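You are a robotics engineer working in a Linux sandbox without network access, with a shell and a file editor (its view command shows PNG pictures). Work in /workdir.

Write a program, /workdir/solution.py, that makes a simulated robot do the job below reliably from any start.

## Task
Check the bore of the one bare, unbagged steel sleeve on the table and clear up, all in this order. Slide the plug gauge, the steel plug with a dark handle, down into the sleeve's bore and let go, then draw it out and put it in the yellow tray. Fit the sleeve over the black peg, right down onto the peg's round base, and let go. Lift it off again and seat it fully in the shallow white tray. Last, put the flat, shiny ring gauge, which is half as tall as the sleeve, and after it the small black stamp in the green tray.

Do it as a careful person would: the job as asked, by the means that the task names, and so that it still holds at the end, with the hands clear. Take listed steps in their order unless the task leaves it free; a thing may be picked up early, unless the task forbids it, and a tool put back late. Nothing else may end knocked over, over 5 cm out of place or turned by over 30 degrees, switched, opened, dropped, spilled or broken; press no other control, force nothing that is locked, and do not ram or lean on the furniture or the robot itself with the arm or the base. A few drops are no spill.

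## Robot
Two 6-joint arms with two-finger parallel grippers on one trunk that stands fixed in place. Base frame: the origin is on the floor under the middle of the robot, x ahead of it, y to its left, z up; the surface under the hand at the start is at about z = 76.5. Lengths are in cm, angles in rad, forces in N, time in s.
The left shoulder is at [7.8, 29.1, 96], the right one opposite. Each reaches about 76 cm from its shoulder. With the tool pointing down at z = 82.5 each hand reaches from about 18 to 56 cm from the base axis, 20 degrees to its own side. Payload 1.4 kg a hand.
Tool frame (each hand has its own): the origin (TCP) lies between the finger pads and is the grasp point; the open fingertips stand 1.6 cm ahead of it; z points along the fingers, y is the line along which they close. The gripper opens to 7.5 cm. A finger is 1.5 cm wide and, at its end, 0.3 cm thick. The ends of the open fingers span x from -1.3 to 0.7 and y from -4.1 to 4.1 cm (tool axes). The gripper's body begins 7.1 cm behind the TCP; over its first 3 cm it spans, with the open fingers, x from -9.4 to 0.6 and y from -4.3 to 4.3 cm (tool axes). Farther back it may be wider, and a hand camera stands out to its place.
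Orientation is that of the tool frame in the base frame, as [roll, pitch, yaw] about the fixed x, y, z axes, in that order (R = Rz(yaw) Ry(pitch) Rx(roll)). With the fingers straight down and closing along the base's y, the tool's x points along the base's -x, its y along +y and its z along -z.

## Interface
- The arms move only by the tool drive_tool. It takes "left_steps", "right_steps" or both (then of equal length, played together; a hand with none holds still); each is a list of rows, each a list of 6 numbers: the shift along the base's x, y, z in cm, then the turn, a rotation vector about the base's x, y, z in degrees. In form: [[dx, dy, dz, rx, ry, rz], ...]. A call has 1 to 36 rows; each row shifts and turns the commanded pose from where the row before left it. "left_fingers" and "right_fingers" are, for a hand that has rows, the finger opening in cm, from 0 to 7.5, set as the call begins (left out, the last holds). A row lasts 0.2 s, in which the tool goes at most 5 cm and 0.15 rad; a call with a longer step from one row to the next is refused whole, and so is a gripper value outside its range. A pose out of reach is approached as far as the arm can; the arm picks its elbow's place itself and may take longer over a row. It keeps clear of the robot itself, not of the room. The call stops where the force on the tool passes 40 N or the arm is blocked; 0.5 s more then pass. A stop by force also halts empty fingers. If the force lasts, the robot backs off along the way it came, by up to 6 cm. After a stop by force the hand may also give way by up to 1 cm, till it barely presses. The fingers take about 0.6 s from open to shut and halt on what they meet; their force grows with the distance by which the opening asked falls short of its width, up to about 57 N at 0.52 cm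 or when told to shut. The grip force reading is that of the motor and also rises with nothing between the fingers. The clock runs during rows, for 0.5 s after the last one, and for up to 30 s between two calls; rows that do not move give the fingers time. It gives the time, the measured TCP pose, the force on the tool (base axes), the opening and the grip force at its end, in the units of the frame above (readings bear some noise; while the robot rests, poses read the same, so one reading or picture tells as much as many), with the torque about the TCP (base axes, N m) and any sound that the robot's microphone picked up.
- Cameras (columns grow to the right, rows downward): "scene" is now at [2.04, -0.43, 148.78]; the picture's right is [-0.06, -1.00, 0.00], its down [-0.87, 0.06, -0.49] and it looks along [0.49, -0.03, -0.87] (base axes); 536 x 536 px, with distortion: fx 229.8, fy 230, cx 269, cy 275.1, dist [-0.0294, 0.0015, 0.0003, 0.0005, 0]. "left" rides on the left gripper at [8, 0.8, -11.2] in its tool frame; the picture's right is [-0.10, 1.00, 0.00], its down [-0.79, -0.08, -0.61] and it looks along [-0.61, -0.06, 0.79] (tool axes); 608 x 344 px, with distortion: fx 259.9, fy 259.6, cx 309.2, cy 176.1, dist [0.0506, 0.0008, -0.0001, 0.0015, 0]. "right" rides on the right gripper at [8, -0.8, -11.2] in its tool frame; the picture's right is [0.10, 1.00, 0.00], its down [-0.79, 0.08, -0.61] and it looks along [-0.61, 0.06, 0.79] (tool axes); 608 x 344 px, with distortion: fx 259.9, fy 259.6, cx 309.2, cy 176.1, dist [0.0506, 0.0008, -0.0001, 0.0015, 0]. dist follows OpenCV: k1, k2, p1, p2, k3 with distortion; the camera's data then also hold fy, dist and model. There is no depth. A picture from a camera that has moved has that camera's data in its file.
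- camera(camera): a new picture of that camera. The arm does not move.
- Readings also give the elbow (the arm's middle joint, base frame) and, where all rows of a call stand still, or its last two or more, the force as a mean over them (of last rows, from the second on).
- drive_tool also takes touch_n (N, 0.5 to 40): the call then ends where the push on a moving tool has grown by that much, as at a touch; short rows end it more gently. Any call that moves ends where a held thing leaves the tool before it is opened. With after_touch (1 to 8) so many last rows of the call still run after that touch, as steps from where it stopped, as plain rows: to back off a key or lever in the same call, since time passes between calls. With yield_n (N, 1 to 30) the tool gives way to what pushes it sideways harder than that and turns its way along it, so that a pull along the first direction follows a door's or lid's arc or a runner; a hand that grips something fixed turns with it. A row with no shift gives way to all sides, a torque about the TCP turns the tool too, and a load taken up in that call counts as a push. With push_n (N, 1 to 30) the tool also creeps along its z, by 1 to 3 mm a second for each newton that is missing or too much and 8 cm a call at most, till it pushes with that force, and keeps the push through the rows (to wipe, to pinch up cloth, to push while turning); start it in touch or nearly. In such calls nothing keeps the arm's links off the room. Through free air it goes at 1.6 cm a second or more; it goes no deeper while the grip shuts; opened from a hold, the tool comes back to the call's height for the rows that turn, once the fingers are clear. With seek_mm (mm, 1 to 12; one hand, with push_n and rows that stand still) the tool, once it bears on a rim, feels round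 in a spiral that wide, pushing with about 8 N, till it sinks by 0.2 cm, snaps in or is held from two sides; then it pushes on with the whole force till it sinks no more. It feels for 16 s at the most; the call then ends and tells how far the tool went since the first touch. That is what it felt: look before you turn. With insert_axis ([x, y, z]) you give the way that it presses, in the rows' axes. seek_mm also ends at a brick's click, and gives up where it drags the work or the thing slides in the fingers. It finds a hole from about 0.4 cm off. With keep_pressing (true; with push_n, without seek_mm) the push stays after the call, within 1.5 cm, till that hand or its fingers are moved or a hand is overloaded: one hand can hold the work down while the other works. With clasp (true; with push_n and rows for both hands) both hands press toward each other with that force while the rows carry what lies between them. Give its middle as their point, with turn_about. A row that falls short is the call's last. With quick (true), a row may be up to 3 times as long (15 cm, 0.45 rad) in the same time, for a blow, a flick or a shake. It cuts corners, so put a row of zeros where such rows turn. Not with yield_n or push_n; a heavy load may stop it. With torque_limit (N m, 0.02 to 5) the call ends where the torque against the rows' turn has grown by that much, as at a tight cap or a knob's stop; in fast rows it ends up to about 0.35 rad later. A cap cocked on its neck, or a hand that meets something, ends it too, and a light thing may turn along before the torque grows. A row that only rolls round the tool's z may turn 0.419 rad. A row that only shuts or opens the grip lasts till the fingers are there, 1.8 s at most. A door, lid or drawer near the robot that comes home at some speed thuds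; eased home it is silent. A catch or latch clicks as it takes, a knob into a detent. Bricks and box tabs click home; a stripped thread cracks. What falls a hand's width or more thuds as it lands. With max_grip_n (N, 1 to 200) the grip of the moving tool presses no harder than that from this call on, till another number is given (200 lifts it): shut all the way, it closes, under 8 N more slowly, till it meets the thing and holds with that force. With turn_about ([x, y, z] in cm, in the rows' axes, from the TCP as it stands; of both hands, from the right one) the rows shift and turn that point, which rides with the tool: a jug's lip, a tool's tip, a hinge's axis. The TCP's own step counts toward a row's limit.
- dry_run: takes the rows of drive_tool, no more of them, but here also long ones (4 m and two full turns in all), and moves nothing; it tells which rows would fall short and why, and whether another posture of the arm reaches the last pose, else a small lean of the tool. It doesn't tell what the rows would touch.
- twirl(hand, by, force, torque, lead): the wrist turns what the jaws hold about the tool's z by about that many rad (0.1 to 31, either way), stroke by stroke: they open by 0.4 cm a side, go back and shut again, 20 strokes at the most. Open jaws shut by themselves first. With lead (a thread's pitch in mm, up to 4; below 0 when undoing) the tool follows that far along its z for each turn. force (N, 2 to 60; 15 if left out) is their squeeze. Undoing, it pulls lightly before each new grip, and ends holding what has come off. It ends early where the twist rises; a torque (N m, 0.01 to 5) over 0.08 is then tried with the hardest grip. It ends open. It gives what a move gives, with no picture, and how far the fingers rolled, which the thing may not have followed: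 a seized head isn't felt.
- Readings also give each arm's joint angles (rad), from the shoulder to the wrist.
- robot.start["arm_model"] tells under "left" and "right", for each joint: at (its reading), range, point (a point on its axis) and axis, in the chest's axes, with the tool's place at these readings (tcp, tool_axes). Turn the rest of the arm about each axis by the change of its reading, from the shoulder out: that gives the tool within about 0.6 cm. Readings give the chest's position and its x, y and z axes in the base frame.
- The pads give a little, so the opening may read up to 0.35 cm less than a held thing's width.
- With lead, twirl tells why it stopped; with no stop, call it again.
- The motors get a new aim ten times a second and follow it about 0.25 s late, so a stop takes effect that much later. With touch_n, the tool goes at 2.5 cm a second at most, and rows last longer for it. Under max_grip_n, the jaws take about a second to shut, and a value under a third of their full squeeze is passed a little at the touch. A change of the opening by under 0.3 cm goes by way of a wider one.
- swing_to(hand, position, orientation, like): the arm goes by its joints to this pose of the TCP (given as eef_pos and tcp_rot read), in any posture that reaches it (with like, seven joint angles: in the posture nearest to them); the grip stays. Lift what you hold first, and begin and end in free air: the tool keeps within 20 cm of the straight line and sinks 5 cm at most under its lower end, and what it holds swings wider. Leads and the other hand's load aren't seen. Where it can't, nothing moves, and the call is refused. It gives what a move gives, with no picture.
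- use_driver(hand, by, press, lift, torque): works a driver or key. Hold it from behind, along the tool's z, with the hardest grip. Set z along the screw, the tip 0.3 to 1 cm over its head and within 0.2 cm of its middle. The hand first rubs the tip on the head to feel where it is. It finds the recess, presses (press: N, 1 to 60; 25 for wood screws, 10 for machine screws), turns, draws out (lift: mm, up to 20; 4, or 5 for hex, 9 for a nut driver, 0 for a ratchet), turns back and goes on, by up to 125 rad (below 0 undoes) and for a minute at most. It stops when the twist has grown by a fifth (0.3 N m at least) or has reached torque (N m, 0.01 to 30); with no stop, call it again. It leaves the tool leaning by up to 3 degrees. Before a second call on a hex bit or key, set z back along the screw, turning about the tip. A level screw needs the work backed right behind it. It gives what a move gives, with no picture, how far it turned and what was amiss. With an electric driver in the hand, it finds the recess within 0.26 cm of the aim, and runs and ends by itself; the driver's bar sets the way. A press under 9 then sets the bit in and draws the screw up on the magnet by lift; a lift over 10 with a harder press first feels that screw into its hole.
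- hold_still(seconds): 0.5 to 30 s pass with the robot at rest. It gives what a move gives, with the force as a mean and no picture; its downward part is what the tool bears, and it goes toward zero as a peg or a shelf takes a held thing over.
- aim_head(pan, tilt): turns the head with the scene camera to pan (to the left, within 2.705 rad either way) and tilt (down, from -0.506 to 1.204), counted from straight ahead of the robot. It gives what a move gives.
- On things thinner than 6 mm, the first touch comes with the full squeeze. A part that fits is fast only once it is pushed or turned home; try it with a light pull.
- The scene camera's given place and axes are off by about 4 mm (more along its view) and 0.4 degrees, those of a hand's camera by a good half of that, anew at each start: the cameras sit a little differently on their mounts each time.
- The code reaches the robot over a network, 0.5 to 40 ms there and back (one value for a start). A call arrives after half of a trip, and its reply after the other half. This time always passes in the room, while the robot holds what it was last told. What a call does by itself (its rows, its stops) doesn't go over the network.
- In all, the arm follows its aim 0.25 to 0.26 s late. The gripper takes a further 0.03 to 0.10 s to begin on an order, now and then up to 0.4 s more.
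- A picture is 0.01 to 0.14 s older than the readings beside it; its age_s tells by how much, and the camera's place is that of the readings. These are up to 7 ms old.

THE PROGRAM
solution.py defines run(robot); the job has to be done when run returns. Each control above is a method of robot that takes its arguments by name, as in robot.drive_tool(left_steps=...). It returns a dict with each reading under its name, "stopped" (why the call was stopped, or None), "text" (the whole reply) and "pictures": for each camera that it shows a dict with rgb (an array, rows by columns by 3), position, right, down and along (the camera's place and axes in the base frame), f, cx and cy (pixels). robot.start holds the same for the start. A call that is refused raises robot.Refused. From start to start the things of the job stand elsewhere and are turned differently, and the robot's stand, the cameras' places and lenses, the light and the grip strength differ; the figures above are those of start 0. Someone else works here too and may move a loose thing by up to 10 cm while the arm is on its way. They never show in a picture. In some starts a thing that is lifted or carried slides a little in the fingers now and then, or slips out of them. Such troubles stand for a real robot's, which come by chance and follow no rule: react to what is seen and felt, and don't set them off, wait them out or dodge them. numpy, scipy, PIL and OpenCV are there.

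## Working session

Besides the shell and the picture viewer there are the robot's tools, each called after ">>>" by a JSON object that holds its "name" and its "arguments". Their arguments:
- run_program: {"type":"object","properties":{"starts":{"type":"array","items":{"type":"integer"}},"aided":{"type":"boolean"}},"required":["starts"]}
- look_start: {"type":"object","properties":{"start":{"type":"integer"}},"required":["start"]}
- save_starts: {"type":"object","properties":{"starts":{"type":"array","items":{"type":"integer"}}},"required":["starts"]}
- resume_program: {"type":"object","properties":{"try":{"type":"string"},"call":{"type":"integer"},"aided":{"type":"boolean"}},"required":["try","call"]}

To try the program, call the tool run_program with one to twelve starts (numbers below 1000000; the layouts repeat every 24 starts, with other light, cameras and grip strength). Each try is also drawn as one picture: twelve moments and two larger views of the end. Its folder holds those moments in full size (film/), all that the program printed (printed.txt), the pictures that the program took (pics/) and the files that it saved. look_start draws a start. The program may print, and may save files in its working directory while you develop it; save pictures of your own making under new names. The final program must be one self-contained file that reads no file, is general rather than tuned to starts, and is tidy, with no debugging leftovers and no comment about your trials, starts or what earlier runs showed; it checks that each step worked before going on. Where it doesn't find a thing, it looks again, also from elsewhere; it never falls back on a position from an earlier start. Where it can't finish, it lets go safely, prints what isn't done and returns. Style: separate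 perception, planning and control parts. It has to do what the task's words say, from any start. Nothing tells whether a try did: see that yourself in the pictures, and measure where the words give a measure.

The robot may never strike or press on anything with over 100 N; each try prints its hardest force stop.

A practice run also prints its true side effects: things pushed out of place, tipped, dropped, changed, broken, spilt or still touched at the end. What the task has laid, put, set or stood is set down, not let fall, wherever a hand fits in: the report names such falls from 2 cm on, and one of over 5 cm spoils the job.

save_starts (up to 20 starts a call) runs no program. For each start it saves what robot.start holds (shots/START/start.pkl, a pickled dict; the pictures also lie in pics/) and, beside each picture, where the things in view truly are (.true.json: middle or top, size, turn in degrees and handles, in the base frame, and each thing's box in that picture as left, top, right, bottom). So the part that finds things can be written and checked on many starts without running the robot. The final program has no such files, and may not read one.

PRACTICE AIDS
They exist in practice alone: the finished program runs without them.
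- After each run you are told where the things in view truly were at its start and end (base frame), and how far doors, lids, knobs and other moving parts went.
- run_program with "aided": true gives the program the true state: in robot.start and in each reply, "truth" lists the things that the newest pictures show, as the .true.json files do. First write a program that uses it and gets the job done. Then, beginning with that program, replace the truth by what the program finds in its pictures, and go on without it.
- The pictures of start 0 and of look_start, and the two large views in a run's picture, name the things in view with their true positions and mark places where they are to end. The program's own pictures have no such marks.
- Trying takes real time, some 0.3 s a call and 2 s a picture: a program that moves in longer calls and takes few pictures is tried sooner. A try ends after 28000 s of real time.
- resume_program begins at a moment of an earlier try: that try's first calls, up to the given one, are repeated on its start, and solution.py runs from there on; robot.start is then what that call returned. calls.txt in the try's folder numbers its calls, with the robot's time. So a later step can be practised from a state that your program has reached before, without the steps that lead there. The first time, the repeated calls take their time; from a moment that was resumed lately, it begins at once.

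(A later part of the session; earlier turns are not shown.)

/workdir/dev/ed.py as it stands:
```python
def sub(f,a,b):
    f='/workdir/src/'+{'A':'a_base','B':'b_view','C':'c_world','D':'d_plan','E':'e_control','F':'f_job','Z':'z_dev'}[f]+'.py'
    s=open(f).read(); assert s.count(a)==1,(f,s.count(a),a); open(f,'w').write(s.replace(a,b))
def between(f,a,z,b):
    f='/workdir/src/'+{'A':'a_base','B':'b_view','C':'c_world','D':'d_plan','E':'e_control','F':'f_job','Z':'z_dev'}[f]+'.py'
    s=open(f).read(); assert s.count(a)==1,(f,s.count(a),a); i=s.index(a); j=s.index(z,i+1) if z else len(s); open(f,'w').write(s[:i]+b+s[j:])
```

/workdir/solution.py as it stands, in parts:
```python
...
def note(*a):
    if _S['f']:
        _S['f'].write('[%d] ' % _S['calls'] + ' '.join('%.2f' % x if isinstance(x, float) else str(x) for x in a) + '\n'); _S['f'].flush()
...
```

```bash
cd /workdir; cat src/d_plan.py src/e_control.py
```

```text
# ======================================================================================
# Planning
# ======================================================================================

GRIP_HEIGHT = {"plug": 6.4, "sleeve": 2.3, "ring": 1.95, "stamp": 4.6}
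WEIGHT = {"plug": 4.2, "sleeve": 4.2, "ring": 3.1, "stamp": 0.5}
ENTRY = {"plug": 2.2, "sleeve": 4.6}
PITCHES = np.arange(-15, 56, 5) * DEG
HEADINGS = np.arange(-180, 180, 7.5) * DEG
TILTS = np.array([0, 3, -3, 6, -6, 10, -10]) * DEG
HANGING = 15 * DEG
BERTH = 2.7
CRUISE = 4.5
REGRASP = 30.0


@dataclass
class Goal:
    """Where a thing is to stand: at one of some spots in a host's axes, or with no host on the table.

    For a close fit, entry is the height over the seat at which the parts begin to meet.
    """
    host: str
    spots: np.ndarray
    seat: float = 0.0
    entry: float = None

    @property
    def depth(self):
        return SHAPES[self.host].height - self.seat if self.host else 1.0


def goal_for(name, host, along=(0.0,)):
    """The goal of a thing: its close fit, or spots along a tray's floor or on the table."""
    spots = np.outer(along, [1, 0])
    if host and not SHAPES[host].floor:
        return Goal(host, spots, FITS[name][1], ENTRY[name])
    return Goal(host, spots, SHAPES[host].floor if host else 0.0)


def spots_between(places):
    """Spots on the lines between places on the table, which therefore lie on it too."""
    shares = np.array([0, 0.3, 0.5])[:, None, None, None]
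    spots = ((1 - shares) * places[:, None] + shares * places[None]).reshape(-1, 2)
    return Goal(None, spots[np.unique(np.round(spots / 5), axis=0, return_index=True)[1]])


def is_at(world, name, goal):
    """Whether a thing rests flat on or in its goal."""
    place = inverse(world.place(goal.host)) @ world.place(name) @ inverse(SHAPES[name].rest(world.place(name)))
    room = 0.3 if goal.entry else SHAPES[goal.host].half - SHAPES[name].half[1]
    return (not world.things[name].missing and (np.abs(place[:2, 3]) < room).all()
            and abs(place[2, 3] - goal.seat) < 0.5 and lean_of(place) < 8 * DEG)


@dataclass
class Pick:
    """A grasp: the tool's pose in the thing's axes, and the width between the fingers."""
    hand: str
    grip: np.ndarray
    width: float

    @property
    def opening(self):
        return min(self.width + 3.0, OPEN)


def hand_axes(heading, pitch):
    """Fingers down, leaning by pitch toward the heading, and closing across it."""
    return spin(UP, heading) @ spin(np.array([0, -1.0, 0]), pitch) @ np.diag([-1.0, 1, -1])


def hand_points(opening):
    """Points on the hand in tool axes, and the extra berth that each one needs."""
    points, berths = [], []
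    for solid, place in hand_solids(np.eye(4), opening):
        bulky = solid in (PALM, LENS)
        own = np.r_[solid.corners, solid.points[::1 if bulky else 4]]
        points.append(apply(place, own))
        berths.append(np.full(len(own), 0.5 * bulky))
    return np.concatenate(points), np.concatenate(berths)


def penalty(value, limit, least, enough):
    """Nothing where there is enough, 1 at the least, steeply more from there on, and endless past the limit."""
    cost = np.clip((enough - value) / (enough - least), 0, 1) ** 2 + 4 * np.clip((least - value) / (least - limit), 0, 1)
    return np.where(value < limit, np.inf, cost)


def posture_costs(world, hand, name, stations, opening):
    """How awkward each series of tool poses is; stations has the shape (series, poses, 4, 4)."""
    joints, spare = world.joints_for(hand, stations)
    costs = (penalty(world.chains[hand].room(joints).min(1), 0.03, 0.06, 0.2)
             + 1.5 * penalty(spare.min(1), 0.3, 0.45, 4.0)
             + 0.6 * (joints[:, 0, 4] - np.pi / 2) ** 2 + 0.1 * joints[:, 0, 5] ** 2)
    able = np.isfinite(costs)
    points, berths = hand_points(opening)
    points = apply(stations[able], points)
    free = np.minimum(world.gaps(points, [name]), points[..., 2] - TABLE + 2 * (berths == 0)) - berths
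    costs[able] += 2 * penalty(free.min((1, 2), initial=np.inf), -0.3, 0.15, 2.0)
    return costs


def approach_of(grasp):
    """From where the hand looks at a thing that it is about to grasp, and where it lines up."""
    return raised(grasp @ pose([0, 0, -7.0]), 2.0), raised(grasp, 3.3)


def arrival_of(goal, tool):
    """Where the hand hovers over the host of what it carries."""
    return raised(tool, goal.depth + BERTH)


def grasps_of(name, place, pitch):
    """Tool poses that grasp a thing across its axis with the fingers leaning by pitch, and the widths there."""
    shape, height = SHAPES[name], GRIP_HEIGHT[name]
    if shape.toppled(place):
        axes = hand_axes(np.arctan2(place[1, 2], place[0, 2]) + np.array([0, np.pi]), pitch)
        height = shape.height - 2.0
    else:
        axes = place[:3, :3] @ hand_axes(HEADINGS if shape.round else np.arange(4) * np.pi / 2, pitch)
    grasps = pose(apply(place, height * UP[None]) + 0.3 * axes[:, :, 0], axes)
    part = shape.parts[-1].max(0)
    widths = 2 * np.where(np.abs(axes[:, :, 1] @ place[:3, 1]) > 0.7, part[1], part[0])
    lowest = apply(grasps, FINGER_TIP)[..., 2].min(1) - np.abs(axes[:, 2, 1]) * OPEN / 2
    grasps = raised(grasps, np.maximum(apply(place, shape.hull)[:, 2].min() + 0.15 - lowest, 0))
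    finger = apply(inverse(place) @ grasps @ pose(np.outer(widths / 2 + 0.3, [0, 1, 0])), FINGERS[1][1].points)
    clear = shape.gap(finger).min(1) > 0.1
    return grasps[clear], widths[clear]


def swings(name, place):
    """Whether a thing lies so that its weight will swing it upright in a light grip."""
    return SHAPES[name].round and SHAPES[name].toppled(place)


def carried(name, place, grasp):
    """The pose of a thing about a grasp once it is lifted."""
    if not swings(name, place):
        return place
    swing = twist_between(place, uprighted(place))[3:] * (1 - HANGING / lean_of(place))
    return pose(grasp[:3, 3], turn(swing)) @ pose(-grasp[:3, 3]) @ place


def pinched(held):
    """A thing's pose in tool axes once the pads have centred it and laid it flat between them."""
    axis = held[:3, 2]
    flat = turn(np.cross(axis, unit(axis * [1, 0, 1]))) @ held[:3, :3]
    return pose(held[:3, 3] * [1, 0, 1], flat)


def seat_costs(world, hand, name, grip, goal, seats, opening):
    """How awkward it is to set a gripped thing down at each of some poses in its host's axes."""
    places, shape = world.place(goal.host) @ seats, SHAPES[name]
    tools = places @ grip
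    stations = np.stack([tools, arrival_of(goal, tools), *approach_of(tools)], 1)
    costs = posture_costs(world, hand, name, stations, opening) + lean_of(seats @ inverse(shape.rest(places[0]))) / (2 * DEG)
    if not goal.entry:
        hull = apply(places, shape.hull)
        costs += penalty(world.gaps(hull, [name]).min(1), 0.15, 0.3, 1.6)
        costs += penalty(world.gaps(hull, [name, goal.host]).min(1), 0.15, 0.3, 1.3 * shape.height)
    if goal.host is None:
        costs += 0.03 * apart(seats, world.place(name))
    return costs


def best_seat(world, hand, name, grip, goal, opening, tilts=(0.0,)):
    """The cheapest pose of a gripped thing in its host's axes, with its cost.

    Outside a close fit the thing may come down on its edge, tilted about the line between the pads.
    """
    best, shape = (np.inf, None), SHAPES[name]
    rest = shape.rest(world.place(name))[:3, :3]
    for tilt in [0.0] if goal.entry else tilts:
        if abs(tilt) / (2 * DEG) < best[0]:
            tilted = shape.rested(rest @ spin(grip[:3, 1], tilt))
            seats = np.concatenate([pose([*spot, goal.seat], spin(UP, HEADINGS)) @ tilted for spot in goal.spots])
            costs = seat_costs(world, hand, name, grip, goal, seats, opening)
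            best = min(best, (costs.min(), seats[costs.argmin()]), key=lambda choice: choice[0])
    return best


def plan_pick(world, name, goal, hands=HANDS):
    """The hand and grasp that serve best both where a thing stands or lies and, if possible, where it is to go."""
    place, choices = world.place(name), []
    for hand in hands:
        for pitch in PITCHES:
            grasps, widths = grasps_of(name, place, pitch)
            for width in np.unique(widths):
                pick, fitting = Pick(hand, None, width), grasps[widths == width]
                stations = np.stack([fitting, *approach_of(fitting), raised(fitting, 6.0)], 1)
                costs = posture_costs(world, hand, name, stations, pick.opening)
                if np.isfinite(costs.min()):
                    grasp = fitting[costs.argmin()]
                    pick.grip, held = inverse(place) @ grasp, inverse(carried(name, place, grasp)) @ grasp
                    cost = costs.min() + min(best_seat(world, hand, name, held, goal, pick.opening)[0], REGRASP)
                    choices.append((cost + 2 * (pitch - 10 * DEG) ** 2 + 0.05 * width, pick))
    cost, pick = min(choices, key=lambda choice: choice[0], default=(np.inf, None))
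    if not np.isfinite(cost):
        raise Lost(f"no hand can take the {name}")
    note("cost", cost)
    return pick


def plan_route(world, hand, goal):
    """Joint readings for a way to a tool pose: up, across as low as is safe, and down."""
    chain, load = world.chains[hand], world.load(hand)
    points, berths = hand_points(world.opening[hand])
    ends = np.stack([world.tool(hand), goal])
    if load:
        hull = apply(inverse(ends[0]) @ world.place(load), SHAPES[load].hull)
        points, berths = np.r_[points, hull], np.r_[berths, np.zeros(len(hull))]
    for margin in (BERTH - 0.3, 1.2):
        for level in np.arange(ends[:, 2, 3].min(), 108, 0.7):
            tops = chain.within(world.joints_for(hand, raised(ends, np.maximum(level - ends[:, 2, 3], 0)))[0])
            swept = apply(world.tool(hand, joints=np.linspace(*tops, 40)), points)
            if (world.gaps(swept, []) - berths).min() > margin and swept[..., 2].min() > TABLE + CRUISE:
                return tops
    raise Trouble("there is no free way for the hand")


def vantage(world, hand, place, squint):
    """A pose from which the hand looks down on a place, turned by squint from the arm's line; None if there is none."""
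    away = place[:2, 3] - world.chains[hand].foot[:2]
    axes = hand_axes(np.arctan2(away[1], away[0]) + squint, PITCHES)
    tools = pose(on_table(place[:2, 3]) + axes @ [4.0, 0, -17.0], axes)
    costs = posture_costs(world, hand, None, tools[:, None], OPEN) + 2 * PITCHES ** 2
    return tools[costs.argmin()] if np.isfinite(costs.min()) else None


def standby(world, hand, swing, squint):
    """A high pose over the bench, swung outward from straight ahead, with the hand turned on by squint."""
    side = 1 if hand == "left" else -1
    place = world.chains[hand].foot[:2] + (27 if squint else 24) * spin(UP, side * swing)[:2, 0]
    return pose([*place, 103], hand_axes(side * (swing + squint), 0 if squint else 17 * DEG))


# ======================================================================================
# Control
# ======================================================================================

STIFFNESS = np.array([80, 80, 80, 10, 10, 10]) * 100.0
FRICTION = np.array([2.0, 11.0, 7.5, 4.2, 4.5, 3.2]) * 1e-3
SCATTER, CREEP = 2.5e-3, 1.5e-3
BLOCKED = spread_of(1.5, 0.045)


class Stopped(Trouble):
    """A move ended before its time."""


class Arm:
    """Moves one hand.

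    Its soft joints trail their aim by a bias, by their friction and by the weight that the hand
    bears. These are estimated as it goes, and the aim leads the joints by as much.
    """

    def __init__(self, robot, world, hand):
        self.robot, self.world, self.hand, self.chain = robot, world, hand, world.chains[hand]
        self.aim, self.lag = world.joints(hand), Estimate()
        self.lag.fade("bias", np.full(6, SCATTER))
        self.lag.set("friction", FRICTION, 0.35 * FRICTION)
        self.bear(0.0)

    @property
    def tool(self):
        return self.world.tool(self.hand)

    @property
    def opening(self):
        return self.world.opening[self.hand]

    @property
    def load(self):
        return self.world.load(self.hand)

    @property
    def release_width(self):
        return min(self.opening + 3.0, OPEN)

    def held(self):
        """The pose of the load in tool axes; without one, that of the tool."""
        return inverse(self.tool) @ self.world.place(self.load) if self.load else np.eye(4)

    def bear(self, weight):
        """From the next move on carry so many newtons; below zero, press down with them."""
        self.lag.set("weight", [weight], np.array([0.15 * abs(weight)]))

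    def lag_terms(self, joints, sense):
        """The matrix that turns bias, friction and weight into each joint's lag."""
        probes = joints + Estimate.STEP * np.eye(7, 6, -1)
        heights = (self.world.tool(self.hand, joints=probes) @ self.held() @ pose(1.5 * UP))[:, 2, 3]
        return np.c_[np.eye(6), np.diag(sense), (heights[1:] - heights[0]) / Estimate.STEP / STIFFNESS]

    def aim_for(self, joints, sense):
        return joints + self.lag_terms(joints, sense) @ self.lag.mean

    def rebase(self):
        """Suppose that the arm is at rest on its aim, where it is not known what has become of that."""
        self.aim = self.aim_for(self.world.joints(self.hand), np.zeros(6))
        self.lag.loosen("bias", FRICTION)

    def learn(self, before, sense):
        """Refine the lag from where a free move has come to rest."""
        after = self.world.joints(self.hand)
        travel = min(np.abs(after - before).sum(), 1.0)
        self.lag.loosen("bias", np.full(6, 0.3e-3 + 1.5e-3 * np.sqrt(travel)))
        self.lag.loosen("friction", 0.2 * FRICTION * np.sqrt(travel))
        rub = self.aim - self.aim_for(after, np.zeros(6))
        slid = (sense != 0) & (np.abs(after - before) > CREEP)
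        telling = slid | (np.abs(rub) > self.lag.mean[self.lag.slots["friction"]])
        terms = self.lag_terms(after, np.where(slid, sense, np.sign(rub)))
        miss = self.aim - after - terms @ self.lag.mean
        if (np.abs(twist_between(*self.chain.tool_at(np.array([after, after + telling * miss])))) > BLOCKED).any():
            note("blocked", 1e3 * miss)
            self.send(self.aim_for(after, np.zeros(6))[None])
            self.rebase()
            raise Stopped("the hand has met something")
        weight = telling / (SCATTER ** 2 + (0.2 * miss) ** 2)
        self.lag.mean, self.lag.cov = self.lag.updated(self.lag.mean, terms, miss, weight)

    def drive(self, rows, **options):
        for first in range(0, len(rows), 36):
            reply = self.robot.drive_tool(**{f"{self.hand}_steps": rows[first:first + 36].tolist()}, **options)
            self.world.read(reply)
            if reply["stopped"]:
                self.aim = self.world.joints(self.hand)
            elif "out of reach" in reply["text"]:
                self.rebase()
            load = self.load
            if load and (self.opening < 1.0 or "left the tool" in (reply["stopped"] or "")):
                self.world.lose(load)
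                self.bear(0.0)
                raise Stopped(f"the {load} has slipped out of the fingers")
            if reply["stopped"] or "out of reach" in reply["text"]:
                raise Stopped(reply["stopped"] or "a pose was out of reach")

    def send(self, aims):
        tools = self.chain.tool_at(np.r_[self.aim[None], aims])
        rows = twist_between(tools[:-1], tools[1:]) / [1, 1, 1, DEG, DEG, DEG]
        split = int(np.ceil(max(np.linalg.norm(rows[:, :3], axis=1).max() / 4.8,
                                np.linalg.norm(rows[:, 3:], axis=1).max() / 8.3, 1)))
        self.aim = aims[-1]
        self.drive(np.r_[np.repeat(rows / split, split, axis=0), np.zeros((1, 6))])

    def run(self, path, pace, touching=False):
        """Lead the joints' readings through a path, at a pace in cm a row, easing in and out."""
        before = self.world.joints(self.hand)
        path = np.r_[before[None], path]
        steps = twist_between(self.chain.tool_at(path[:-1]), self.chain.tool_at(path[1:]))
        spans = np.maximum(np.linalg.norm(steps[:, :3], axis=1) / pace, np.linalg.norm(steps[:, 3:], axis=1) / 0.09)
        marks = np.r_[0, np.cumsum(spans + 1e-6)]
        count = int(np.ceil(marks[-1])) + 2 * (marks[-1] > 3)
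        speeds = np.minimum(np.minimum(np.arange(1, count + 1), np.arange(count, 0, -1)), 3)
        times = marks[-1] * np.cumsum(speeds) / speeds.sum()
        aims, last, sense = [], before, np.zeros(6)
        for joints in np.stack([np.interp(times, marks, column) for column in path.T], 1):
            moving = np.abs(joints - last) > CREEP
            sense, last = np.where(moving, np.sign(joints - last), sense), np.where(moving, joints, last)
            aims.append(self.aim_for(joints, sense))
        self.send(np.array(aims))
        if not touching:
            self.learn(before, sense)

    def trace(self, tools, pace, touching=False):
        """Go through a series of true tool poses."""
        joints, spare = self.world.joints_for(self.hand, tools)
        if spare.min() < 0 or self.chain.room(joints[-1]) < 0:
            raise Trouble("a pose is out of reach")
        self.run(joints, pace, touching)

    def glide(self, goal, pace, touching=False):
        """Go straight to a true tool pose."""
        self.trace(nudged(self.tool, np.linspace(0, 1, 9)[1:, None] * twist_between(self.tool, goal)), pace, touching)

    def nearest(self, goal):
        """A tool pose as near to a goal as the joints allow."""
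        joints = self.world.joints_for(self.hand, goal)[0]
        return self.world.tool(self.hand, joints=self.chain.within(joints))

    def miss(self, goal):
        """How far the fingers, or the foot of what they hold, are from where a goal puts them."""
        shift = (goal @ self.held() - self.tool @ self.held())[:3, 3]
        return max(np.linalg.norm(shift * [1, 1, 0.6]), 8 * np.linalg.norm(twist_between(self.tool, goal)[3:]))

    def reach(self, goal, pace, tolerance):
        """Go straight to a pose and correct until the readings agree with it."""
        for _ in range(4):
            if self.miss(goal) < tolerance:
                break
            self.glide(goal, pace)

    def travel(self, goal):
        """Go to a pose over whatever is in the way."""
        start, end = plan_route(self.world, self.hand, goal)
        self.reach(self.world.tool(self.hand, joints=start), 2.0, 0.5)
        self.run(np.linspace(self.world.joints(self.hand), end, 20)[1:], 2.2 if self.load else 3.5)
        self.reach(goal, 1.5, 0.6)

    def press(self, force):
        """Stay where the hand is and press straight down with so many newtons."""
        here, lower = self.world.joints_for(self.hand, raised(self.tool, np.array([0, -0.1 * force])))[0]
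        self.bear(-force)
        self.send(np.linspace(self.aim, self.aim_for(here, np.clip((lower - here) / (2 * CREEP), -1, 1)), 4)[1:])

    def wiggle(self, middle, sway, rise=0.0):
        """Rock and twist the load about its own axis round a tool pose, rising meanwhile."""
        phase = np.linspace(0, 1, 25)[1:]
        size = sway * np.minimum(1, 4 * np.minimum(phase, 1 - phase))[:, None]
        swings = size * np.c_[np.cos(4 * np.pi * phase), np.sin(4 * np.pi * phase), 3 * np.sin(6 * np.pi * phase)]
        pivot = self.held() @ pose(UP)
        tools = nudged(middle @ pivot, np.c_[np.outer(rise * phase, UP), swings]) @ inverse(pivot)
        joints = self.world.joints_for(self.hand, tools)[0]
        senses = np.clip(np.diff(np.r_[self.world.joints(self.hand)[None], joints], axis=0) / (2 * CREEP), -1, 1)
        self.send(np.array([self.aim_for(*row) for row in zip(joints, senses)]))

    def draw(self, rise):
        """Pull the load straight up out of a close fit, rocking it where it sticks."""
        start = self.tool
        self.bear(WEIGHT[self.load])
        for height in np.linspace(0, rise, int(np.ceil(rise / 1.6)) + 1)[1:]:
            self.glide(self.nearest(raised(start, height)), 0.4, touching=True)
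            for sway in (0.7, 1.5, 2.5, None):
                risen = self.tool[2, 3] - start[2, 3]
                note("draw", height, risen)
                if risen > height - 0.65:
                    break
                if sway is None:
                    raise Stopped(f"the {self.load} sticks")
                self.wiggle(raised(start, risen), sway * DEG, height - risen)

    def withdraw(self):
        """Open the hand and, if it is low, back off to where it has a view of what is under it."""
        if self.opening < OPEN - 0.3:
            self.fingers(self.release_width if self.opening > 1.0 else OPEN)
        if self.tool[2, 3] < TABLE + 11:
            look, above = approach_of(self.tool)
            self.reach(self.nearest(above), 0.8, 0.5)
            self.reach(self.nearest(look), 1.5, 1.0)

    def fingers(self, opening, force=200):
        self.drive(np.zeros((2, 6)), max_grip_n=force, **{f"{self.hand}_fingers": float(opening)})
```

```bash
cd /workdir; cat src/f_job.py src/z_dev.py
```

```text
# ======================================================================================
# Control: looking and handling by sight
# ======================================================================================

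LOOKOUTS = np.array([(65, 0), (110, -90), (55, -90), (0, -90), (-25, 0), (25, 0), (40, 90), (110, 0)]) * DEG
SQUINTS = np.array([0, 85, -85, 45, -45]) * DEG
LIGHT_GRIP = 5
SLIDING = 0.9


class Scout:
    """Takes pictures, and moves the hands out of the way or to where they see more."""

    def __init__(self, robot, world, arms):
        self.robot, self.world, self.arms = robot, world, arms

    def look(self, source):
        return self.world.observe(source, self.robot.camera(camera=source)["pictures"][source])

    def lacking(self, names):
        return [name for name in names if name not in self.world.things or self.world.things[name].missing]

    def park(self, hands=HANDS, lookout=LOOKOUTS[0]):
        for hand in hands:
            arm, goal = self.arms[hand], standby(self.world, hand, *lookout)
            if not arm.load and arm.miss(goal) > 3:
                arm.travel(goal)

    def seek(self, source, names):
        """Take a picture and search it for those of some things whose places are not known."""
        view, _ = self.look(source)
        for name in self.lacking(names):
            self.world.search(view, name)

    def survey(self, names):
        """Find things with the scene camera, failing that with the arms elsewhere, and with their cameras."""
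        for count, lookout in enumerate(LOOKOUTS):
            self.park(lookout=lookout)
            for source in ("scene", *HANDS) if count else ["scene"]:
                self.seek(source, names)
                if not self.lacking(names):
                    return

    def find(self, names):
        """Know where things are. If one is nowhere, doubt what was taken for known, and look farther."""
        world = self.world
        self.seek("scene", SHAPES)
        if self.lacking(names):
            self.survey(names)
        if self.lacking(names):
            world.doubted, world.back = [], np.inf
            for name, thing in world.things.items():
                thing.missing |= name not in FIXTURES and thing.host is None
            self.survey(dict.fromkeys([*names, *world.things]))
        if self.lacking(names):
            raise Unfound(f"cannot find the {' and the '.join(self.lacking(names))}")

    def hunt(self, name):
        """Look for a missing thing from several sides of where it was, with less and less demand on the picture."""
        world, place = self.world, self.world.left_at.get(name, self.world.place(name))
        hand, other = sorted(HANDS, key=lambda hand: apart(world.tool(hand), place))
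        for squint, least in zip(SQUINTS, np.linspace(FOUND_CLOSE, 0.3, len(SQUINTS))):
            goal = vantage(world, hand, place, squint)
            if self.lacking([name]) and goal is not None:
                self.park([other])
                self.arms[hand].travel(goal)
                world.search(self.look(hand)[0], name, fallen=name in world.left_at, least=least)

    def sight(self, hand, name):
        """Make sure with a hand's camera where a thing is; look round for it if it is not there."""
        world, before = self.world, self.world.place(name)
        view, seen = self.look(hand)
        if name not in seen:
            world.doubt(view, name)
            afar, seen = self.look("scene")
            if name not in seen and not any(world.search(picture, name, near=before) for picture in (view, afar)):
                raise Lost(f"the {name} is not where it was")
        if apart(before, world.place(name)) > 2.0:
            raise Trouble(f"the {name} has been moved")

    def glance(self, hand, name=None):
        """Refine the estimate from close by; a thing must not have gone meanwhile."""
        self.look(hand)
        if name and self.world.things[name].missing:
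            raise Trouble(f"the {name} has been moved")


class Handler:
    """Picks things up and sets them down with one arm. While it sets one down, it keeps its goal and seat."""

    def __init__(self, arm, scout):
        self.arm, self.scout, self.world, self.hand = arm, scout, arm.world, arm.hand
        self.goal = self.seat = None

    # Picking up.

    def approach(self, name, pick):
        """Go to where the hand has a good view of a thing that it is to grasp."""
        self.arm.travel(approach_of(self.world.place(name) @ pick.grip)[0])
        self.scout.sight(self.hand, name)

    def line_up(self, name, goal):
        """Bring the open fingers round a thing. Returns the width that they should close to."""
        arm, world = self.arm, self.world
        pick = plan_pick(world, name, goal, [self.hand])
        tolerance = 0.12 if pick.opening - pick.width < 2 else 0.2
        if abs(arm.opening - pick.opening) > 0.3:
            arm.fingers(pick.opening)
        if arm.miss(approach_of(world.place(name) @ pick.grip)[0]) > 2.5:
            self.approach(name, pick)
        for _ in range(3):
            arm.reach(approach_of(world.place(name) @ pick.grip)[1], 1.5, tolerance)
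            self.scout.glance(self.hand, name)
            if arm.miss(approach_of(world.place(name) @ pick.grip)[1]) < 2 * tolerance:
                break
        arm.reach(world.place(name) @ pick.grip, 0.7, tolerance)
        self.scout.glance(self.hand, name)
        arm.reach(world.place(name) @ pick.grip, 0.7, 1.5 * tolerance)
        return pick.width

    def swing_up(self):
        """Raise a toppled load about its foot in a light grip, till it hangs."""
        arm, name, start = self.arm, self.arm.load, self.arm.tool
        place = self.world.place(name)
        hanging = inverse(start) @ carried(name, place, start)
        swing = np.linspace(0, 1, 9)[1:, None] * twist_between(place, uprighted(place))[3:]
        foot = place[:3, 3] - UP * (place[2, 3] - apply(place, SHAPES[name].hull)[:, 2].min())
        path = pose(foot + turn(swing) @ (start[:3, 3] - foot), start[:3, :3])
        arm.fingers(0.0, LIGHT_GRIP)
        arm.trace(np.r_[path, raised(path[-1:], 2.0)], 0.5, touching=True)
        arm.fingers(0.0)
        self.world.put(name, self.hand, arm.tool @ hanging, 0.3, askew=True)

    def lift(self, host):
        """Lift what the hand has grasped clear of its host."""
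        arm, start = self.arm, self.arm.tool
        arm.bear(WEIGHT[arm.load])
        if swings(arm.load, self.world.place(arm.load)):
            self.swing_up()
            start = raised(arm.tool, -2.0)
        elif host and not SHAPES[host].floor:
            arm.draw(SHAPES[host].height - 1.0)
        else:
            arm.glide(raised(start, 1.2), 0.4)
        arm.glide(raised(start, 5.7), 0.7)
        note("lift", twist_between(start, arm.tool), arm.lag.mean[-1:])
        self.scout.glance(self.hand)

    def pick_up(self, name, goal):
        """Grasp and lift a thing; if it is seen to slide in the fingers, put it straight back."""
        arm, world = self.arm, self.world
        width = self.line_up(name, goal)
        thing, place = world.things[name], world.place(name)
        held, seat = pinched(inverse(arm.tool) @ place), inverse(world.place(thing.host)) @ place
        arm.fingers(0.0)
        if not -0.45 < arm.opening - width < 0.8:
            raise Trouble(f"the fingers did not close on the {name}")
        world.put(name, self.hand, arm.tool @ held, 0.08)
        self.lift(thing.host)
        if not thing.askew and np.linalg.norm((arm.held() - held)[:3, 3]) > SLIDING:
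            self.goal, self.seat = goal_for(name, thing.host), seat
            self.land()
            raise Trouble(f"the {name} has slid in the fingers")

    # Setting down.

    def over_seat(self, height=0.0, aside=np.zeros(3)):
        """The tool pose that holds the load so high over its seat."""
        return pose(height * UP + aside) @ self.world.place(self.goal.host) @ self.seat @ inverse(self.arm.held())

    @property
    def height(self):
        """How high the load is over its seat."""
        return (inverse(self.world.place(self.goal.host)) @ self.world.place(self.arm.load) - self.seat)[2, 3]

    def carry(self):
        """Choose a seat and bring the load over it."""
        arm, goal, name = self.arm, self.goal, self.arm.load
        for _ in range(3):
            cost, self.seat = best_seat(self.world, self.hand, name, inverse(arm.held()), goal, arm.release_width, TILTS)
            if not np.isfinite(cost):
                raise Lost(f"the {name} cannot be set down as it is held")
            note("seat", cost, self.seat[:3, 3], lean_of(self.seat) / DEG)
            arm.travel(arrival_of(goal, self.over_seat()))
            (self.scout.sight if goal.host else self.scout.glance)(self.hand, goal.host)
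            grip = inverse(arm.held())
            if seat_costs(self.world, self.hand, name, grip, goal, self.seat[None], arm.release_width)[0] < cost + 1:
                break

    def align(self, height, tolerance, aside=np.zeros(3)):
        for _ in range(3):
            self.arm.reach(self.over_seat(height, aside), 0.6, tolerance)
            self.scout.glance(self.hand, self.goal.host)
            if self.arm.miss(self.over_seat(height, aside)) < 1.6 * tolerance:
                break

    def lower(self):
        """Lower the load onto a floor."""
        for height in (self.goal.depth + 0.8, 1.0):
            if self.height > height:
                self.align(height, 0.25)
        for _ in range(3):
            self.arm.glide(self.over_seat(-0.25), 0.3, touching=True)
            note("down", self.height, twist_between(self.arm.tool, self.over_seat()))
            if self.height < 0.35:
                break
            self.scout.glance(self.hand)

    def enter(self):
        """Start the load into a close fit: on the rim it is rocked, then lifted and lined up anew."""
        arm, goal = self.arm, self.goal
        if self.height > goal.depth + 0.7 > goal.entry + 1.2:
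            self.align(goal.depth + 0.7, 0.15)
        attempt = 0
        while self.height > goal.entry - 0.4:
            if attempt == 6:
                raise Trouble(f"the {arm.load} does not go into the fit")
            aside = 0.2 * (attempt > 0) * spin(UP, 2.4 * (attempt - 1)) @ unit(arm.tool[:3, 0] * [1, 1, 0])
            attempt += 1
            arm.bear(WEIGHT[arm.load])
            self.align(goal.entry + 0.55, 0.12, aside)
            arm.glide(self.over_seat(goal.entry - 0.9, aside), 0.25, touching=True)
            note("enter", self.height, twist_between(arm.tool, self.over_seat()))
            if self.height > goal.entry - 0.4:
                arm.bear(0.0)
                arm.wiggle(self.over_seat(self.height, aside), 2.5 * DEG, -0.2)
                note("rock", self.height, twist_between(arm.tool, self.over_seat()))

    def fit(self):
        """Slide the load home, rocking it where it sticks. Its host is loose and follows it."""
        arm, host = self.arm, self.goal.host
        self.enter()
        self.world.centre(host, arm.load)
        for sway in (0.0, 1.0, 1.0, 1.5, 1.5, 2.2, 3.0):
            if sway:
                arm.bear(-2.0 * sway)
                arm.wiggle(self.over_seat(self.height), sway * DEG, -min(self.height, 0.6))
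            else:
                arm.glide(self.over_seat(-0.2), 0.3, touching=True)
            note("wiggle", self.height, twist_between(arm.tool, self.over_seat()))
            self.world.centre(host, arm.load)
            if self.height < 0.3:
                break
            self.scout.glance(self.hand)

    def settle(self):
        """Press the load down lightly till it sinks no more, so that it is sure to rest on something."""
        for _ in range(5):
            before = self.arm.tool[2, 3]
            self.arm.press(3.0)
            note("settle", before - self.arm.tool[2, 3])
            if self.arm.tool[2, 3] > before - 0.3:
                return
        raise Lost(f"nothing bears the {self.arm.load}")

    def let_go(self, resting, host):
        """Open the hand on a thing that rests on its host, and back away."""
        self.arm.press(0.0)
        self.world.release(self.arm.load, host, resting, 0.2)
        self.arm.withdraw()

    def land(self):
        """Bring the load down onto its seat, make sure that it is there, and let go."""
        world, name, goal = self.world, self.arm.load, self.goal
        (self.fit if goal.entry else self.lower)()
        self.settle()
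        self.scout.glance(self.hand)
        note("seated", self.height)
        if self.height > 0.4:
            raise Trouble(f"the {name} does not go right down")
        resting = world.place(goal.host) @ self.seat if goal.entry else world.grounded(name, goal.seat)
        self.let_go(resting, goal.host)
        if goal.entry:
            world.put(name, goal.host, resting, 0.03)
            world.estimate.loosen(goal.host, world.play(goal.host, 0.25))
        self.scout.sight(self.hand, name)

    def set_down(self, goal):
        self.goal = goal
        self.carry()
        self.land()

    # After a trouble.

    def back_off(self):
        """Get the hand into free air."""
        arm, world = self.arm, self.world
        if arm.load:
            if world.place(arm.load)[2, 3] < TABLE + 6:
                arm.draw(TABLE + 6.5 - world.place(arm.load)[2, 3])
            self.scout.glance(self.hand)
        else:
            arm.withdraw()

    def set_down_below(self):
        arm = self.arm
        with suppress(Trouble):
            arm.glide(arm.nearest(raised(arm.tool, TABLE - self.world.place(arm.load)[2, 3])), 0.3, touching=True)
            self.settle()
        if arm.load:
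            self.let_go(self.world.place(arm.load), None)


# ======================================================================================
# The job
# ======================================================================================

ALONG = np.arange(-4.5, 4.6, 1.5)
STEPS = [(words, name, goal_for(name, *place)) for words, name, *place in [
    ("slide the plug gauge into the sleeve", "plug", "sleeve"),
    ("put the plug gauge in the yellow tray", "plug", "yellow tray", ALONG),
    ("fit the sleeve over the peg", "sleeve", "peg"),
    ("seat the sleeve in the white tray", "sleeve", "white tray", 0.9 * ALONG),
    ("put the ring gauge in the green tray", "ring", "green tray", [-4, -3.2, 3.2, 4]),
    ("put the stamp in the green tray", "stamp", "green tray", ALONG),
]]
ATTEMPTS = 8


class Job:
    def __init__(self, robot):
        self.robot, self.world = robot, World(robot.start)
        arms = {hand: Arm(robot, self.world, hand) for hand in HANDS}
        self.scout = Scout(robot, self.world, arms)
        self.handlers = {hand: Handler(arm, self.scout) for hand, arm in arms.items()}
        self.aside, self.done = None, 0

    def holder(self):
        return next((handler for handler in self.handlers.values() if handler.arm.load), None)

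    def approach(self, name, goal):
        """Bring the best hand to a thing, with the other one out of the way."""
        pick = plan_pick(self.world, name, goal)
        self.scout.park([hand for hand in HANDS if hand != pick.hand])
        self.handlers[pick.hand].approach(name, pick)
        return self.handlers[pick.hand]

    def transfer(self, name, goal):
        if not self.holder():
            self.scout.find([goal.host, name])
            self.approach(name, goal).pick_up(name, goal)
        self.holder().set_down(goal)
        if not is_at(self.world, name, goal):
            raise Trouble(f"the {name} has not stayed in its place")

    def recover(self, name, afresh):
        """Get the hands clear and learn what has become of a thing; to begin afresh, set it down or look again."""
        for handler in self.handlers.values():
            handler.back_off()
        if self.holder():
            if afresh:
                self.holder().set_down(self.aside)
        elif name in self.world.things:
            self.world.things[name].missing |= afresh
            self.scout.hunt(name)

    def attempt(self, words, name, goal):
        """Do one step, trying again after troubles; returns whether it is done."""
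        trouble = None
        for count in range(ATTEMPTS):
            try:
                if trouble:
                    self.recover(name, afresh=isinstance(trouble, Lost) or count % 3 == 0)
                self.transfer(name, goal)
                return True
            except Trouble as error:
                trouble = error
                print(f"Trying to {words}: {trouble}.")
                if isinstance(trouble, Unfound):
                    break
        return False

    def holds(self, name, goal, seen):
        """Whether a thing is still where it was put, as seen from afar or else from close by."""
        if name not in seen:
            with suppress(Trouble):
                self.approach(name, goal)
        return is_at(self.world, name, goal)

    def first_undone(self):
        """The number of the first step whose result has not held."""
        self.scout.park()
        _, seen = self.scout.look("scene")
        return next((k for k, (_, name, goal) in enumerate(STEPS)
                     if not goal.entry and not self.holds(name, goal, seen)), len(STEPS))

    def work(self):
        """Do the steps in order, and do them again from the first one whose result has not held."""
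        self.scout.survey(FIXTURES)
        if not self.world.things:
            raise Unfound("cannot find the trays and the peg")
        self.world.bound(self.scout.look("scene")[0])
        self.scout.survey(SHAPES)
        self.aside = spots_between(np.array([self.world.place(name)[:2, 3] for name in self.world.things]))
        for _ in range(3):
            while self.done < len(STEPS):
                if not self.attempt(*STEPS[self.done]):
                    return
                self.done += 1
            self.done = self.first_undone()
            if self.done == len(STEPS):
                return

    def clear(self, handler):
        """Empty a hand, on a free spot or else straight below, and take it out of the way."""
        with suppress(Trouble, self.robot.Refused):
            if handler.arm.load:
                self.recover(handler.arm.load, afresh=True)
        with suppress(Trouble, self.robot.Refused):
            if handler.arm.load:
                handler.set_down_below()
            if handler.arm.tool[2, 3] < TABLE + 11:
                handler.arm.withdraw()
            self.scout.park([handler.hand])

    def run(self):
        try:
            self.work()
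        except (Trouble, self.robot.Refused) as trouble:
            print(f"Cannot go on: {trouble}.")
        for handler in self.handlers.values():
            self.clear(handler)
        for words, _, _ in STEPS[self.done:]:
            print(f"Not done: {words}.")


def run(robot):
    Job(robot).run()


# ---- development hooks (not part of the final program) ----
import pickle as _pk, time as _time, os as _os, copy as _copy, traceback as _tb
np.set_printoptions(suppress=True, linewidth=220, precision=2)
_LOG = []
_NAMES = {'bare steel sleeve': 'sleeve', 'plug gauge': 'plug', 'black bore gauge peg': 'peg', '30 mm ring gauge': 'ring', 'pre-inked inspection stamp': 'stamp', 'yellow sample tray': 'yellow tray', 'green bore-ok tray': 'green tray', 'white to-measure tray': 'white tray'}
_S = {'n': 0, 'truth': {}, 'calls': 0, 'f': None}
def note(*a):
    if _S['f']:
        _S['f'].write('[%d] ' % _S['calls'] + ' '.join('%.2f' % x if isinstance(x, float) else str(x) for x in a) + '\n'); _S['f'].flush()
class _Robot:
    def __init__(s, r): s._r = r; s.start = r.start; s.Refused = r.Refused
    def __getattr__(s, name):
        f = getattr(s._r, name)
        def g(**k):
            o = f(**k); _S['calls'] += 1
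            if 'truth' in o and name == 'camera': _S['truth'] = {_NAMES[t['name']]: t for t in o['truth'] if t['name'] in _NAMES and 'centre' in t}
            if name != 'camera':
                _LOG.append((_S['calls'], name, k, {a: b for a, b in o.items() if a not in ('pictures', 'truth')}))
                extra = [l for l in o['text'].split('\n') if not l.startswith(('clock', 'left_', 'right_', 'chest', 'head pan', 'left joints allow', 'right joints allow'))]
                if o.get('stopped') or extra: note('  !', name, o.get('stopped'), extra)
                for h in HANDS:
                    if h + '_fingers' in k: note('  fingers', h, k[h + '_fingers'], '->', o[h + '_opening'], o[h + '_gripper_force'], 't', o['clock'])
            return o
        return g
def _hook():
    ob = World.observe
    def observe(w, source, picture):
        _S['n'] += 1; _os.makedirs('looks', exist_ok=True)
        p = dict(picture); p['rgb'] = cv2.imencode('.png', picture['rgb'])[1]
        _pk.dump((dict(vars(w), things={k: vars(t) for k, t in w.things.items()}, estimate=vars(w.estimate), chains={k: vars(c) for k, c in w.chains.items()}), source, p, _S['truth']), open('looks/%03d.pkl' % _S['n'], 'wb'))
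        before = w.tool(source) if source in HANDS else None
        v, seen = ob(w, source, picture); txt = []
        for n in w.things:
            sc, sh = w.score(v, n, None)
            if sh > .25:
                e = ''
                if n in _S['truth'] and n in ('plug', 'sleeve', 'ring', 'stamp', 'peg'):
                    t = _S['truth'][n]; c = apply(w.place(n), np.array([[0, 0, {'plug': 5.5, 'sleeve': 1.75, 'ring': .9, 'stamp': 3.4, 'peg': 2.9}[n]]]))[0]
                    e = '[%.1f %.1f %.1f' % tuple(c - t['centre']) + (' t%s/%.0f]' % (t['tilt'], lean_of(w.place(n)) / DEG) if t['tilt'] or w.things[n].host in HANDS else ']')
                txt.append('%s%s %.2f/%.1f%s' % (n[:3], '' if n in seen else '?', sc, sh, e))
        tw = twist_between(before, w.tool(source)) if before is not None else np.zeros(6)
        note('look', _S['n'], source, 'd%.2f/%.1f' % (np.linalg.norm(tw[:3]), np.linalg.norm(tw[3:]) / DEG), ' '.join(txt))
        return v, seen
    World.observe = observe
    se = World.search
    def search(w, view, name, near=None, **k):
        r = se(w, view, name, near, **k); note('search', name, near is not None, r); return r
    World.search = search
    re_ = Arm.reach
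    def reach(a, goal, pace, tol):
        c = _S['calls']; m0 = a.miss(goal); re_(a, goal, pace, tol)
        if _S['calls'] > c and tol < .3: note('  reach %.2f->%.2f (tol %.2f) in %d' % (m0, a.miss(goal), tol, _S['calls'] - c))
    Arm.reach = reach
    pp = plan_pick
    def pp2(world, name, goal, hands=HANDS):
        p = pp(world, name, goal, hands); T = world.place(name) @ p.grip
        note('plan', name, goal.host, p.hand, 'pitch %.0f' % (180 - lean_of(T) / DEG), 'heading %.0f' % (np.arctan2(-T[0, 1], T[1, 1]) / DEG), 'w', float(p.width)); return p
    globals()['plan_pick'] = pp2
_run = run
def run(robot):
    _S['f'] = open('dev.txt', 'w'); _hook(); t0 = _time.time()
    pr = print
    globals()['print'] = lambda *a: (pr(*a), note('PRINT', *a))
    try: _run(_Robot(robot))
    except Exception: note(_tb.format_exc()); pr(_tb.format_exc()[-600:])
    finally:
        note('end', _time.time() - t0, _time.process_time()); _pk.dump(_LOG, open('moves.pkl', 'wb'))
```

```bash
cd /workdir; cat dev/sm.sh; ls runs | tail -12; grep -n -B8 -A14 "RELOCK" runs/020_start67/dev.txt | cut -c1-230 | head -90
```

```text
#!/bin/bash
cd /workdir; for r in runs/$1_*; do echo "== $r"; grep -E "PRINT|DROP|FOLLOW|RELOCK|blocked|  !|wiggle|enter|rock|seated|Trace|Error|end |search .* True (True|False)|search .* False False" $r/dev.txt | sed -E 's/ +/ /g; s/ -?0\. -?0\. -?0\. -?0\. \]/]/' | cut -c1-130 | awk '{ if ($2=="enter"||$2=="wiggle"||$2=="seated"||$2=="rock") printf "%s%s ", substr($2,1,1),$3; else if ($2=="FOLLOW") printf "%s F:%s ", $1, substr($0,index($0,$3)); else if ($2=="search") printf "%s S:%s%s ", $1,$3,($NF=="True"?"+":"-"); else print "\n" $0}' | grep -v '^$' | head -${2:-24}; done
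019_start57
019_start58
020_start66
020_start67
020_start72
020_start73
020_start74
020_start75
020_start76
020_start77
020_start78
020_start79
129-[128] look 42 right d0.19/0.4 peg 0.70/0.3 gre 0.57/0.5 whi 0.61/0.8 sle 0.59/1.0
130-[129] look 43 scene d0.00/0.0 peg 0.47/1.0 yel 0.50/0.4 gre 0.63/1.0 whi 0.51/0.8 sta 0.55/1.0 rin 0.66/1.0 sle 0.34/0.6 plu 0.45/0.5
131-[129] cost 0.63
132-[129] plan ring green tray left pitch 10 heading -60 w 6.20
133-[132] look 44 left d0.27/2.2 peg 0.42/0.7 gre 0.64/0.5 sta 0.43/0.8 rin 0.51/1.0
134-[132] cost 0.63
135-[132] plan ring green tray left pitch 10 heading -60 w 6.20
136-[134]   reach 3.71->0.06 (tol 0.12) in 2
137:[135] RELOCK 0.27 0.31
138-[135] look 45 left d0.08/0.3 gre 0.61/0.4 sta 0.46/0.7 rin? 0.03/1.0
139-[135] PRINT Trying to put the ring gauge in the green tray: the ring has been moved.
140-[139] look 46 left d0.34/0.3 peg 0.40/0.3 yel 0.46/0.4 gre 0.64/0.8 whi 0.60/0.4 sta 0.61/0.9 rin? 0.02/1.0 plu 0.63/0.6
141-[139] finds ring [(0.65, None, [37.4, 19.6, 76.5], 0), (0.18, None, [50.6, -73.0, 76.5], 0), (0.13, None, [55.9, 10.3, 76.5], 0)]
142-[139] search ring False True
143-[140] look 47 scene d0.00/0.0 peg 0.48/1.0 yel 0.61/1.0 whi 0.53/0.9 sta 0.58/1.0 rin 0.67/1.0 sle 0.32/1.0 plu 0.58/1.0
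144-[140] cost 0.60
145-[140] plan ring green tray left pitch 10 heading -22 w 6.20
146-[142] look 48 left d0.16/0.5 yel 0.48/0.5 gre 0.63/0.8 whi 0.62/0.3 rin 0.55/1.0 plu 0.53/0.4
147-[142] cost 0.60
148-[142] plan ring green tray left pitch 10 heading -22 w 6.20
149-[144]   reach 3.71->0.09 (tol 0.12) in 2
150-[145] look 49 left d0.13/0.3 yel 0.55/0.4 gre 0.54/0.6 rin 0.53/1.0
151-[146]   reach 1.96->0.06 (tol 0.12) in 1
```

```bash
cd /workdir; grep -n -B8 -A14 "RELOCK" runs/020_start79/dev.txt | cut -c1-230 | head -70; cat dev/lk.py
```

```text
171-[170] look 56 right d0.22/0.1 peg 0.68/0.3 gre 0.52/0.5 whi 0.60/0.8 sle 0.58/1.0
172-[171] look 57 scene d0.00/0.0 peg 0.50/1.0 yel 0.56/0.5 gre 0.61/1.0 whi 0.55/0.8 sta 0.60/1.0 rin 0.70/1.0 sle 0.21/0.6 plu 0.45/0.6
173-[171] cost 0.65
174-[171] plan ring green tray left pitch 10 heading 15 w 6.20
175-[174] look 58 left d0.54/3.7 gre 0.55/0.7 sta 0.46/0.3 rin 0.67/1.0
176-[174] cost 0.71
177-[174] plan ring green tray left pitch 15 heading 15 w 6.20
178-[176]   reach 3.78->0.08 (tol 0.12) in 2
179:[177] RELOCK 0.23 0.20
180-[177] look 59 left d0.22/0.3 gre 0.49/0.6 rin? -0.01/1.0
181-[177] PRINT Trying to put the ring gauge in the green tray: the ring has been moved.
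182-[181] look 60 left d0.22/0.5 gre 0.59/0.7 whi 0.51/0.3 sta 0.54/0.9 rin? 0.02/1.0
183-[181] finds ring [(0.59, None, [38.1, 31.3, 76.5], 0), (0.24, None, [59.0, 51.6, 76.5], 0), (0.21, None, [44.8, 33.9, 76.5], 0)]
184-[181] search ring False True
185-[182] look 61 scene d0.00/0.0 peg 0.50/1.0 yel 0.61/1.0 gre 0.59/1.0 whi 0.59/0.9 sta 0.61/1.0 rin 0.69/1.0 sle 0.29/1.0 plu 0.56/1.0
186-[182] cost 0.71
187-[182] plan ring green tray left pitch 15 heading -0 w 6.20
188-[184] look 62 left d0.20/0.2 peg? 0.31/0.3 gre 0.55/0.6 whi 0.60/0.3 sta 0.55/1.0 rin 0.62/1.0 sle 0.51/0.9
189-[184] cost 0.71
190-[184] plan ring green tray left pitch 15 heading -0 w 6.20
191-[186]   reach 3.62->0.08 (tol 0.12) in 2
192-[187] look 63 left d0.13/0.1 gre 0.39/0.4 sta 0.57/1.0 rin 0.63/1.0 sle 0.41/0.4
193-[190]   reach 1.91->0.11 (tol 0.12) in 3
from dv import *
def load(run,i):
    W,src,p,tr=pickle.load(open(f'/workdir/runs/{run}/looks/%03d.pkl'%i,'rb'));p['rgb']=cv2.imdecode(p['rgb'],1)
    def mk(C,d): o=C.__new__(C);o.__dict__.update(d);return o
    W['things']={k:Thing(t['host'],t['anchor'],t.get('askew',t['host'] not in HANDS and lean_of(t['anchor'])>.01),t['missing']) for k,t in W['things'].items()};W.setdefault('left_at',{});W['estimate']=mk(Estimate,W['estimate']);W['chains']={k:mk(Chain,c) for k,c in W['chains'].items()}
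    W.setdefault("fallen",set());W.setdefault("inward",np.zeros(2));W.setdefault("front",-np.inf);W.setdefault("back",np.inf)
    for c in W['chains'].values(): c.upper,c.fore=np.diff(c.points[1:4],axis=0);c.bend=angle_about(c.upper,c.fore,c.axes[2])
    return mk(World,W),src,p,tr
if __name__=='__main__':
    run=sys.argv[1];K=float(sys.argv[2]);cols=int(sys.argv[3]);ims=[]
    for i in sys.argv[4:]:
        raw=i.endswith('r');i=int(i.rstrip('r'));w,src,p,tr=load(run,i);v,seen=w.observe(src,p);im=draw(v,[],K) if raw else overlay(w,v,seen,K)
        if src!='scene': im=im[:int(230*K),int(100*K):int(510*K)][::-1,::-1].copy()
        cv2.putText(im,str(i),(4,18),0,.6,(255,0,255),2);ims.append(im)
    grid(ims,cols,'/workdir/view/a.png')
```

```bash
cd /workdir; cat dev/build.sh dev/ap.sh; cat > dev/final.sh <<'EOF'
#!/bin/bash
# clean build -> dev/fin.py ; "s" also copies to solution.py
cd /workdir; cat src/[a-f]_*.py | grep -vE '^\s*note\(' > dev/fin.py
python3 -m py_compile dev/fin.py && grep -n "note(" dev/fin.py; awk 'length > 120 {print FILENAME": "FNR": "length}' dev/fin.py
[ "$1" = s ] && cp dev/fin.py solution.py
wc -l dev/fin.py
EOF
chmod +x dev/final.sh; dev/final.sh; python3 -m pyflakes dev/fin.py; python3 -m pylint --version; python3 -m flake8 --version; nproc
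```

```text
#!/bin/bash
cd /workdir; cat src/[a-z]_*.py > dev/sol.py; [ "$1" = s ] && cp dev/sol.py solution.py; true
#!/bin/bash
# apply an edit script and rebuild
cd /workdir/dev; python -c "
import sys;sys.path.insert(0,'.')
from ed import *
exec(open('$1').read())" && ./build.sh $2
dev/fin.py: 905: 121
dev/fin.py: 914: 124
dev/fin.py: 1036: 121
dev/fin.py: 1176: 121
dev/fin.py: 1247: 125
dev/fin.py: 1711: 121
1952 dev/fin.py
2
python3.13: No module named pyflakes
python3.13: No module named pylint
python3.13: No module named flake8
```

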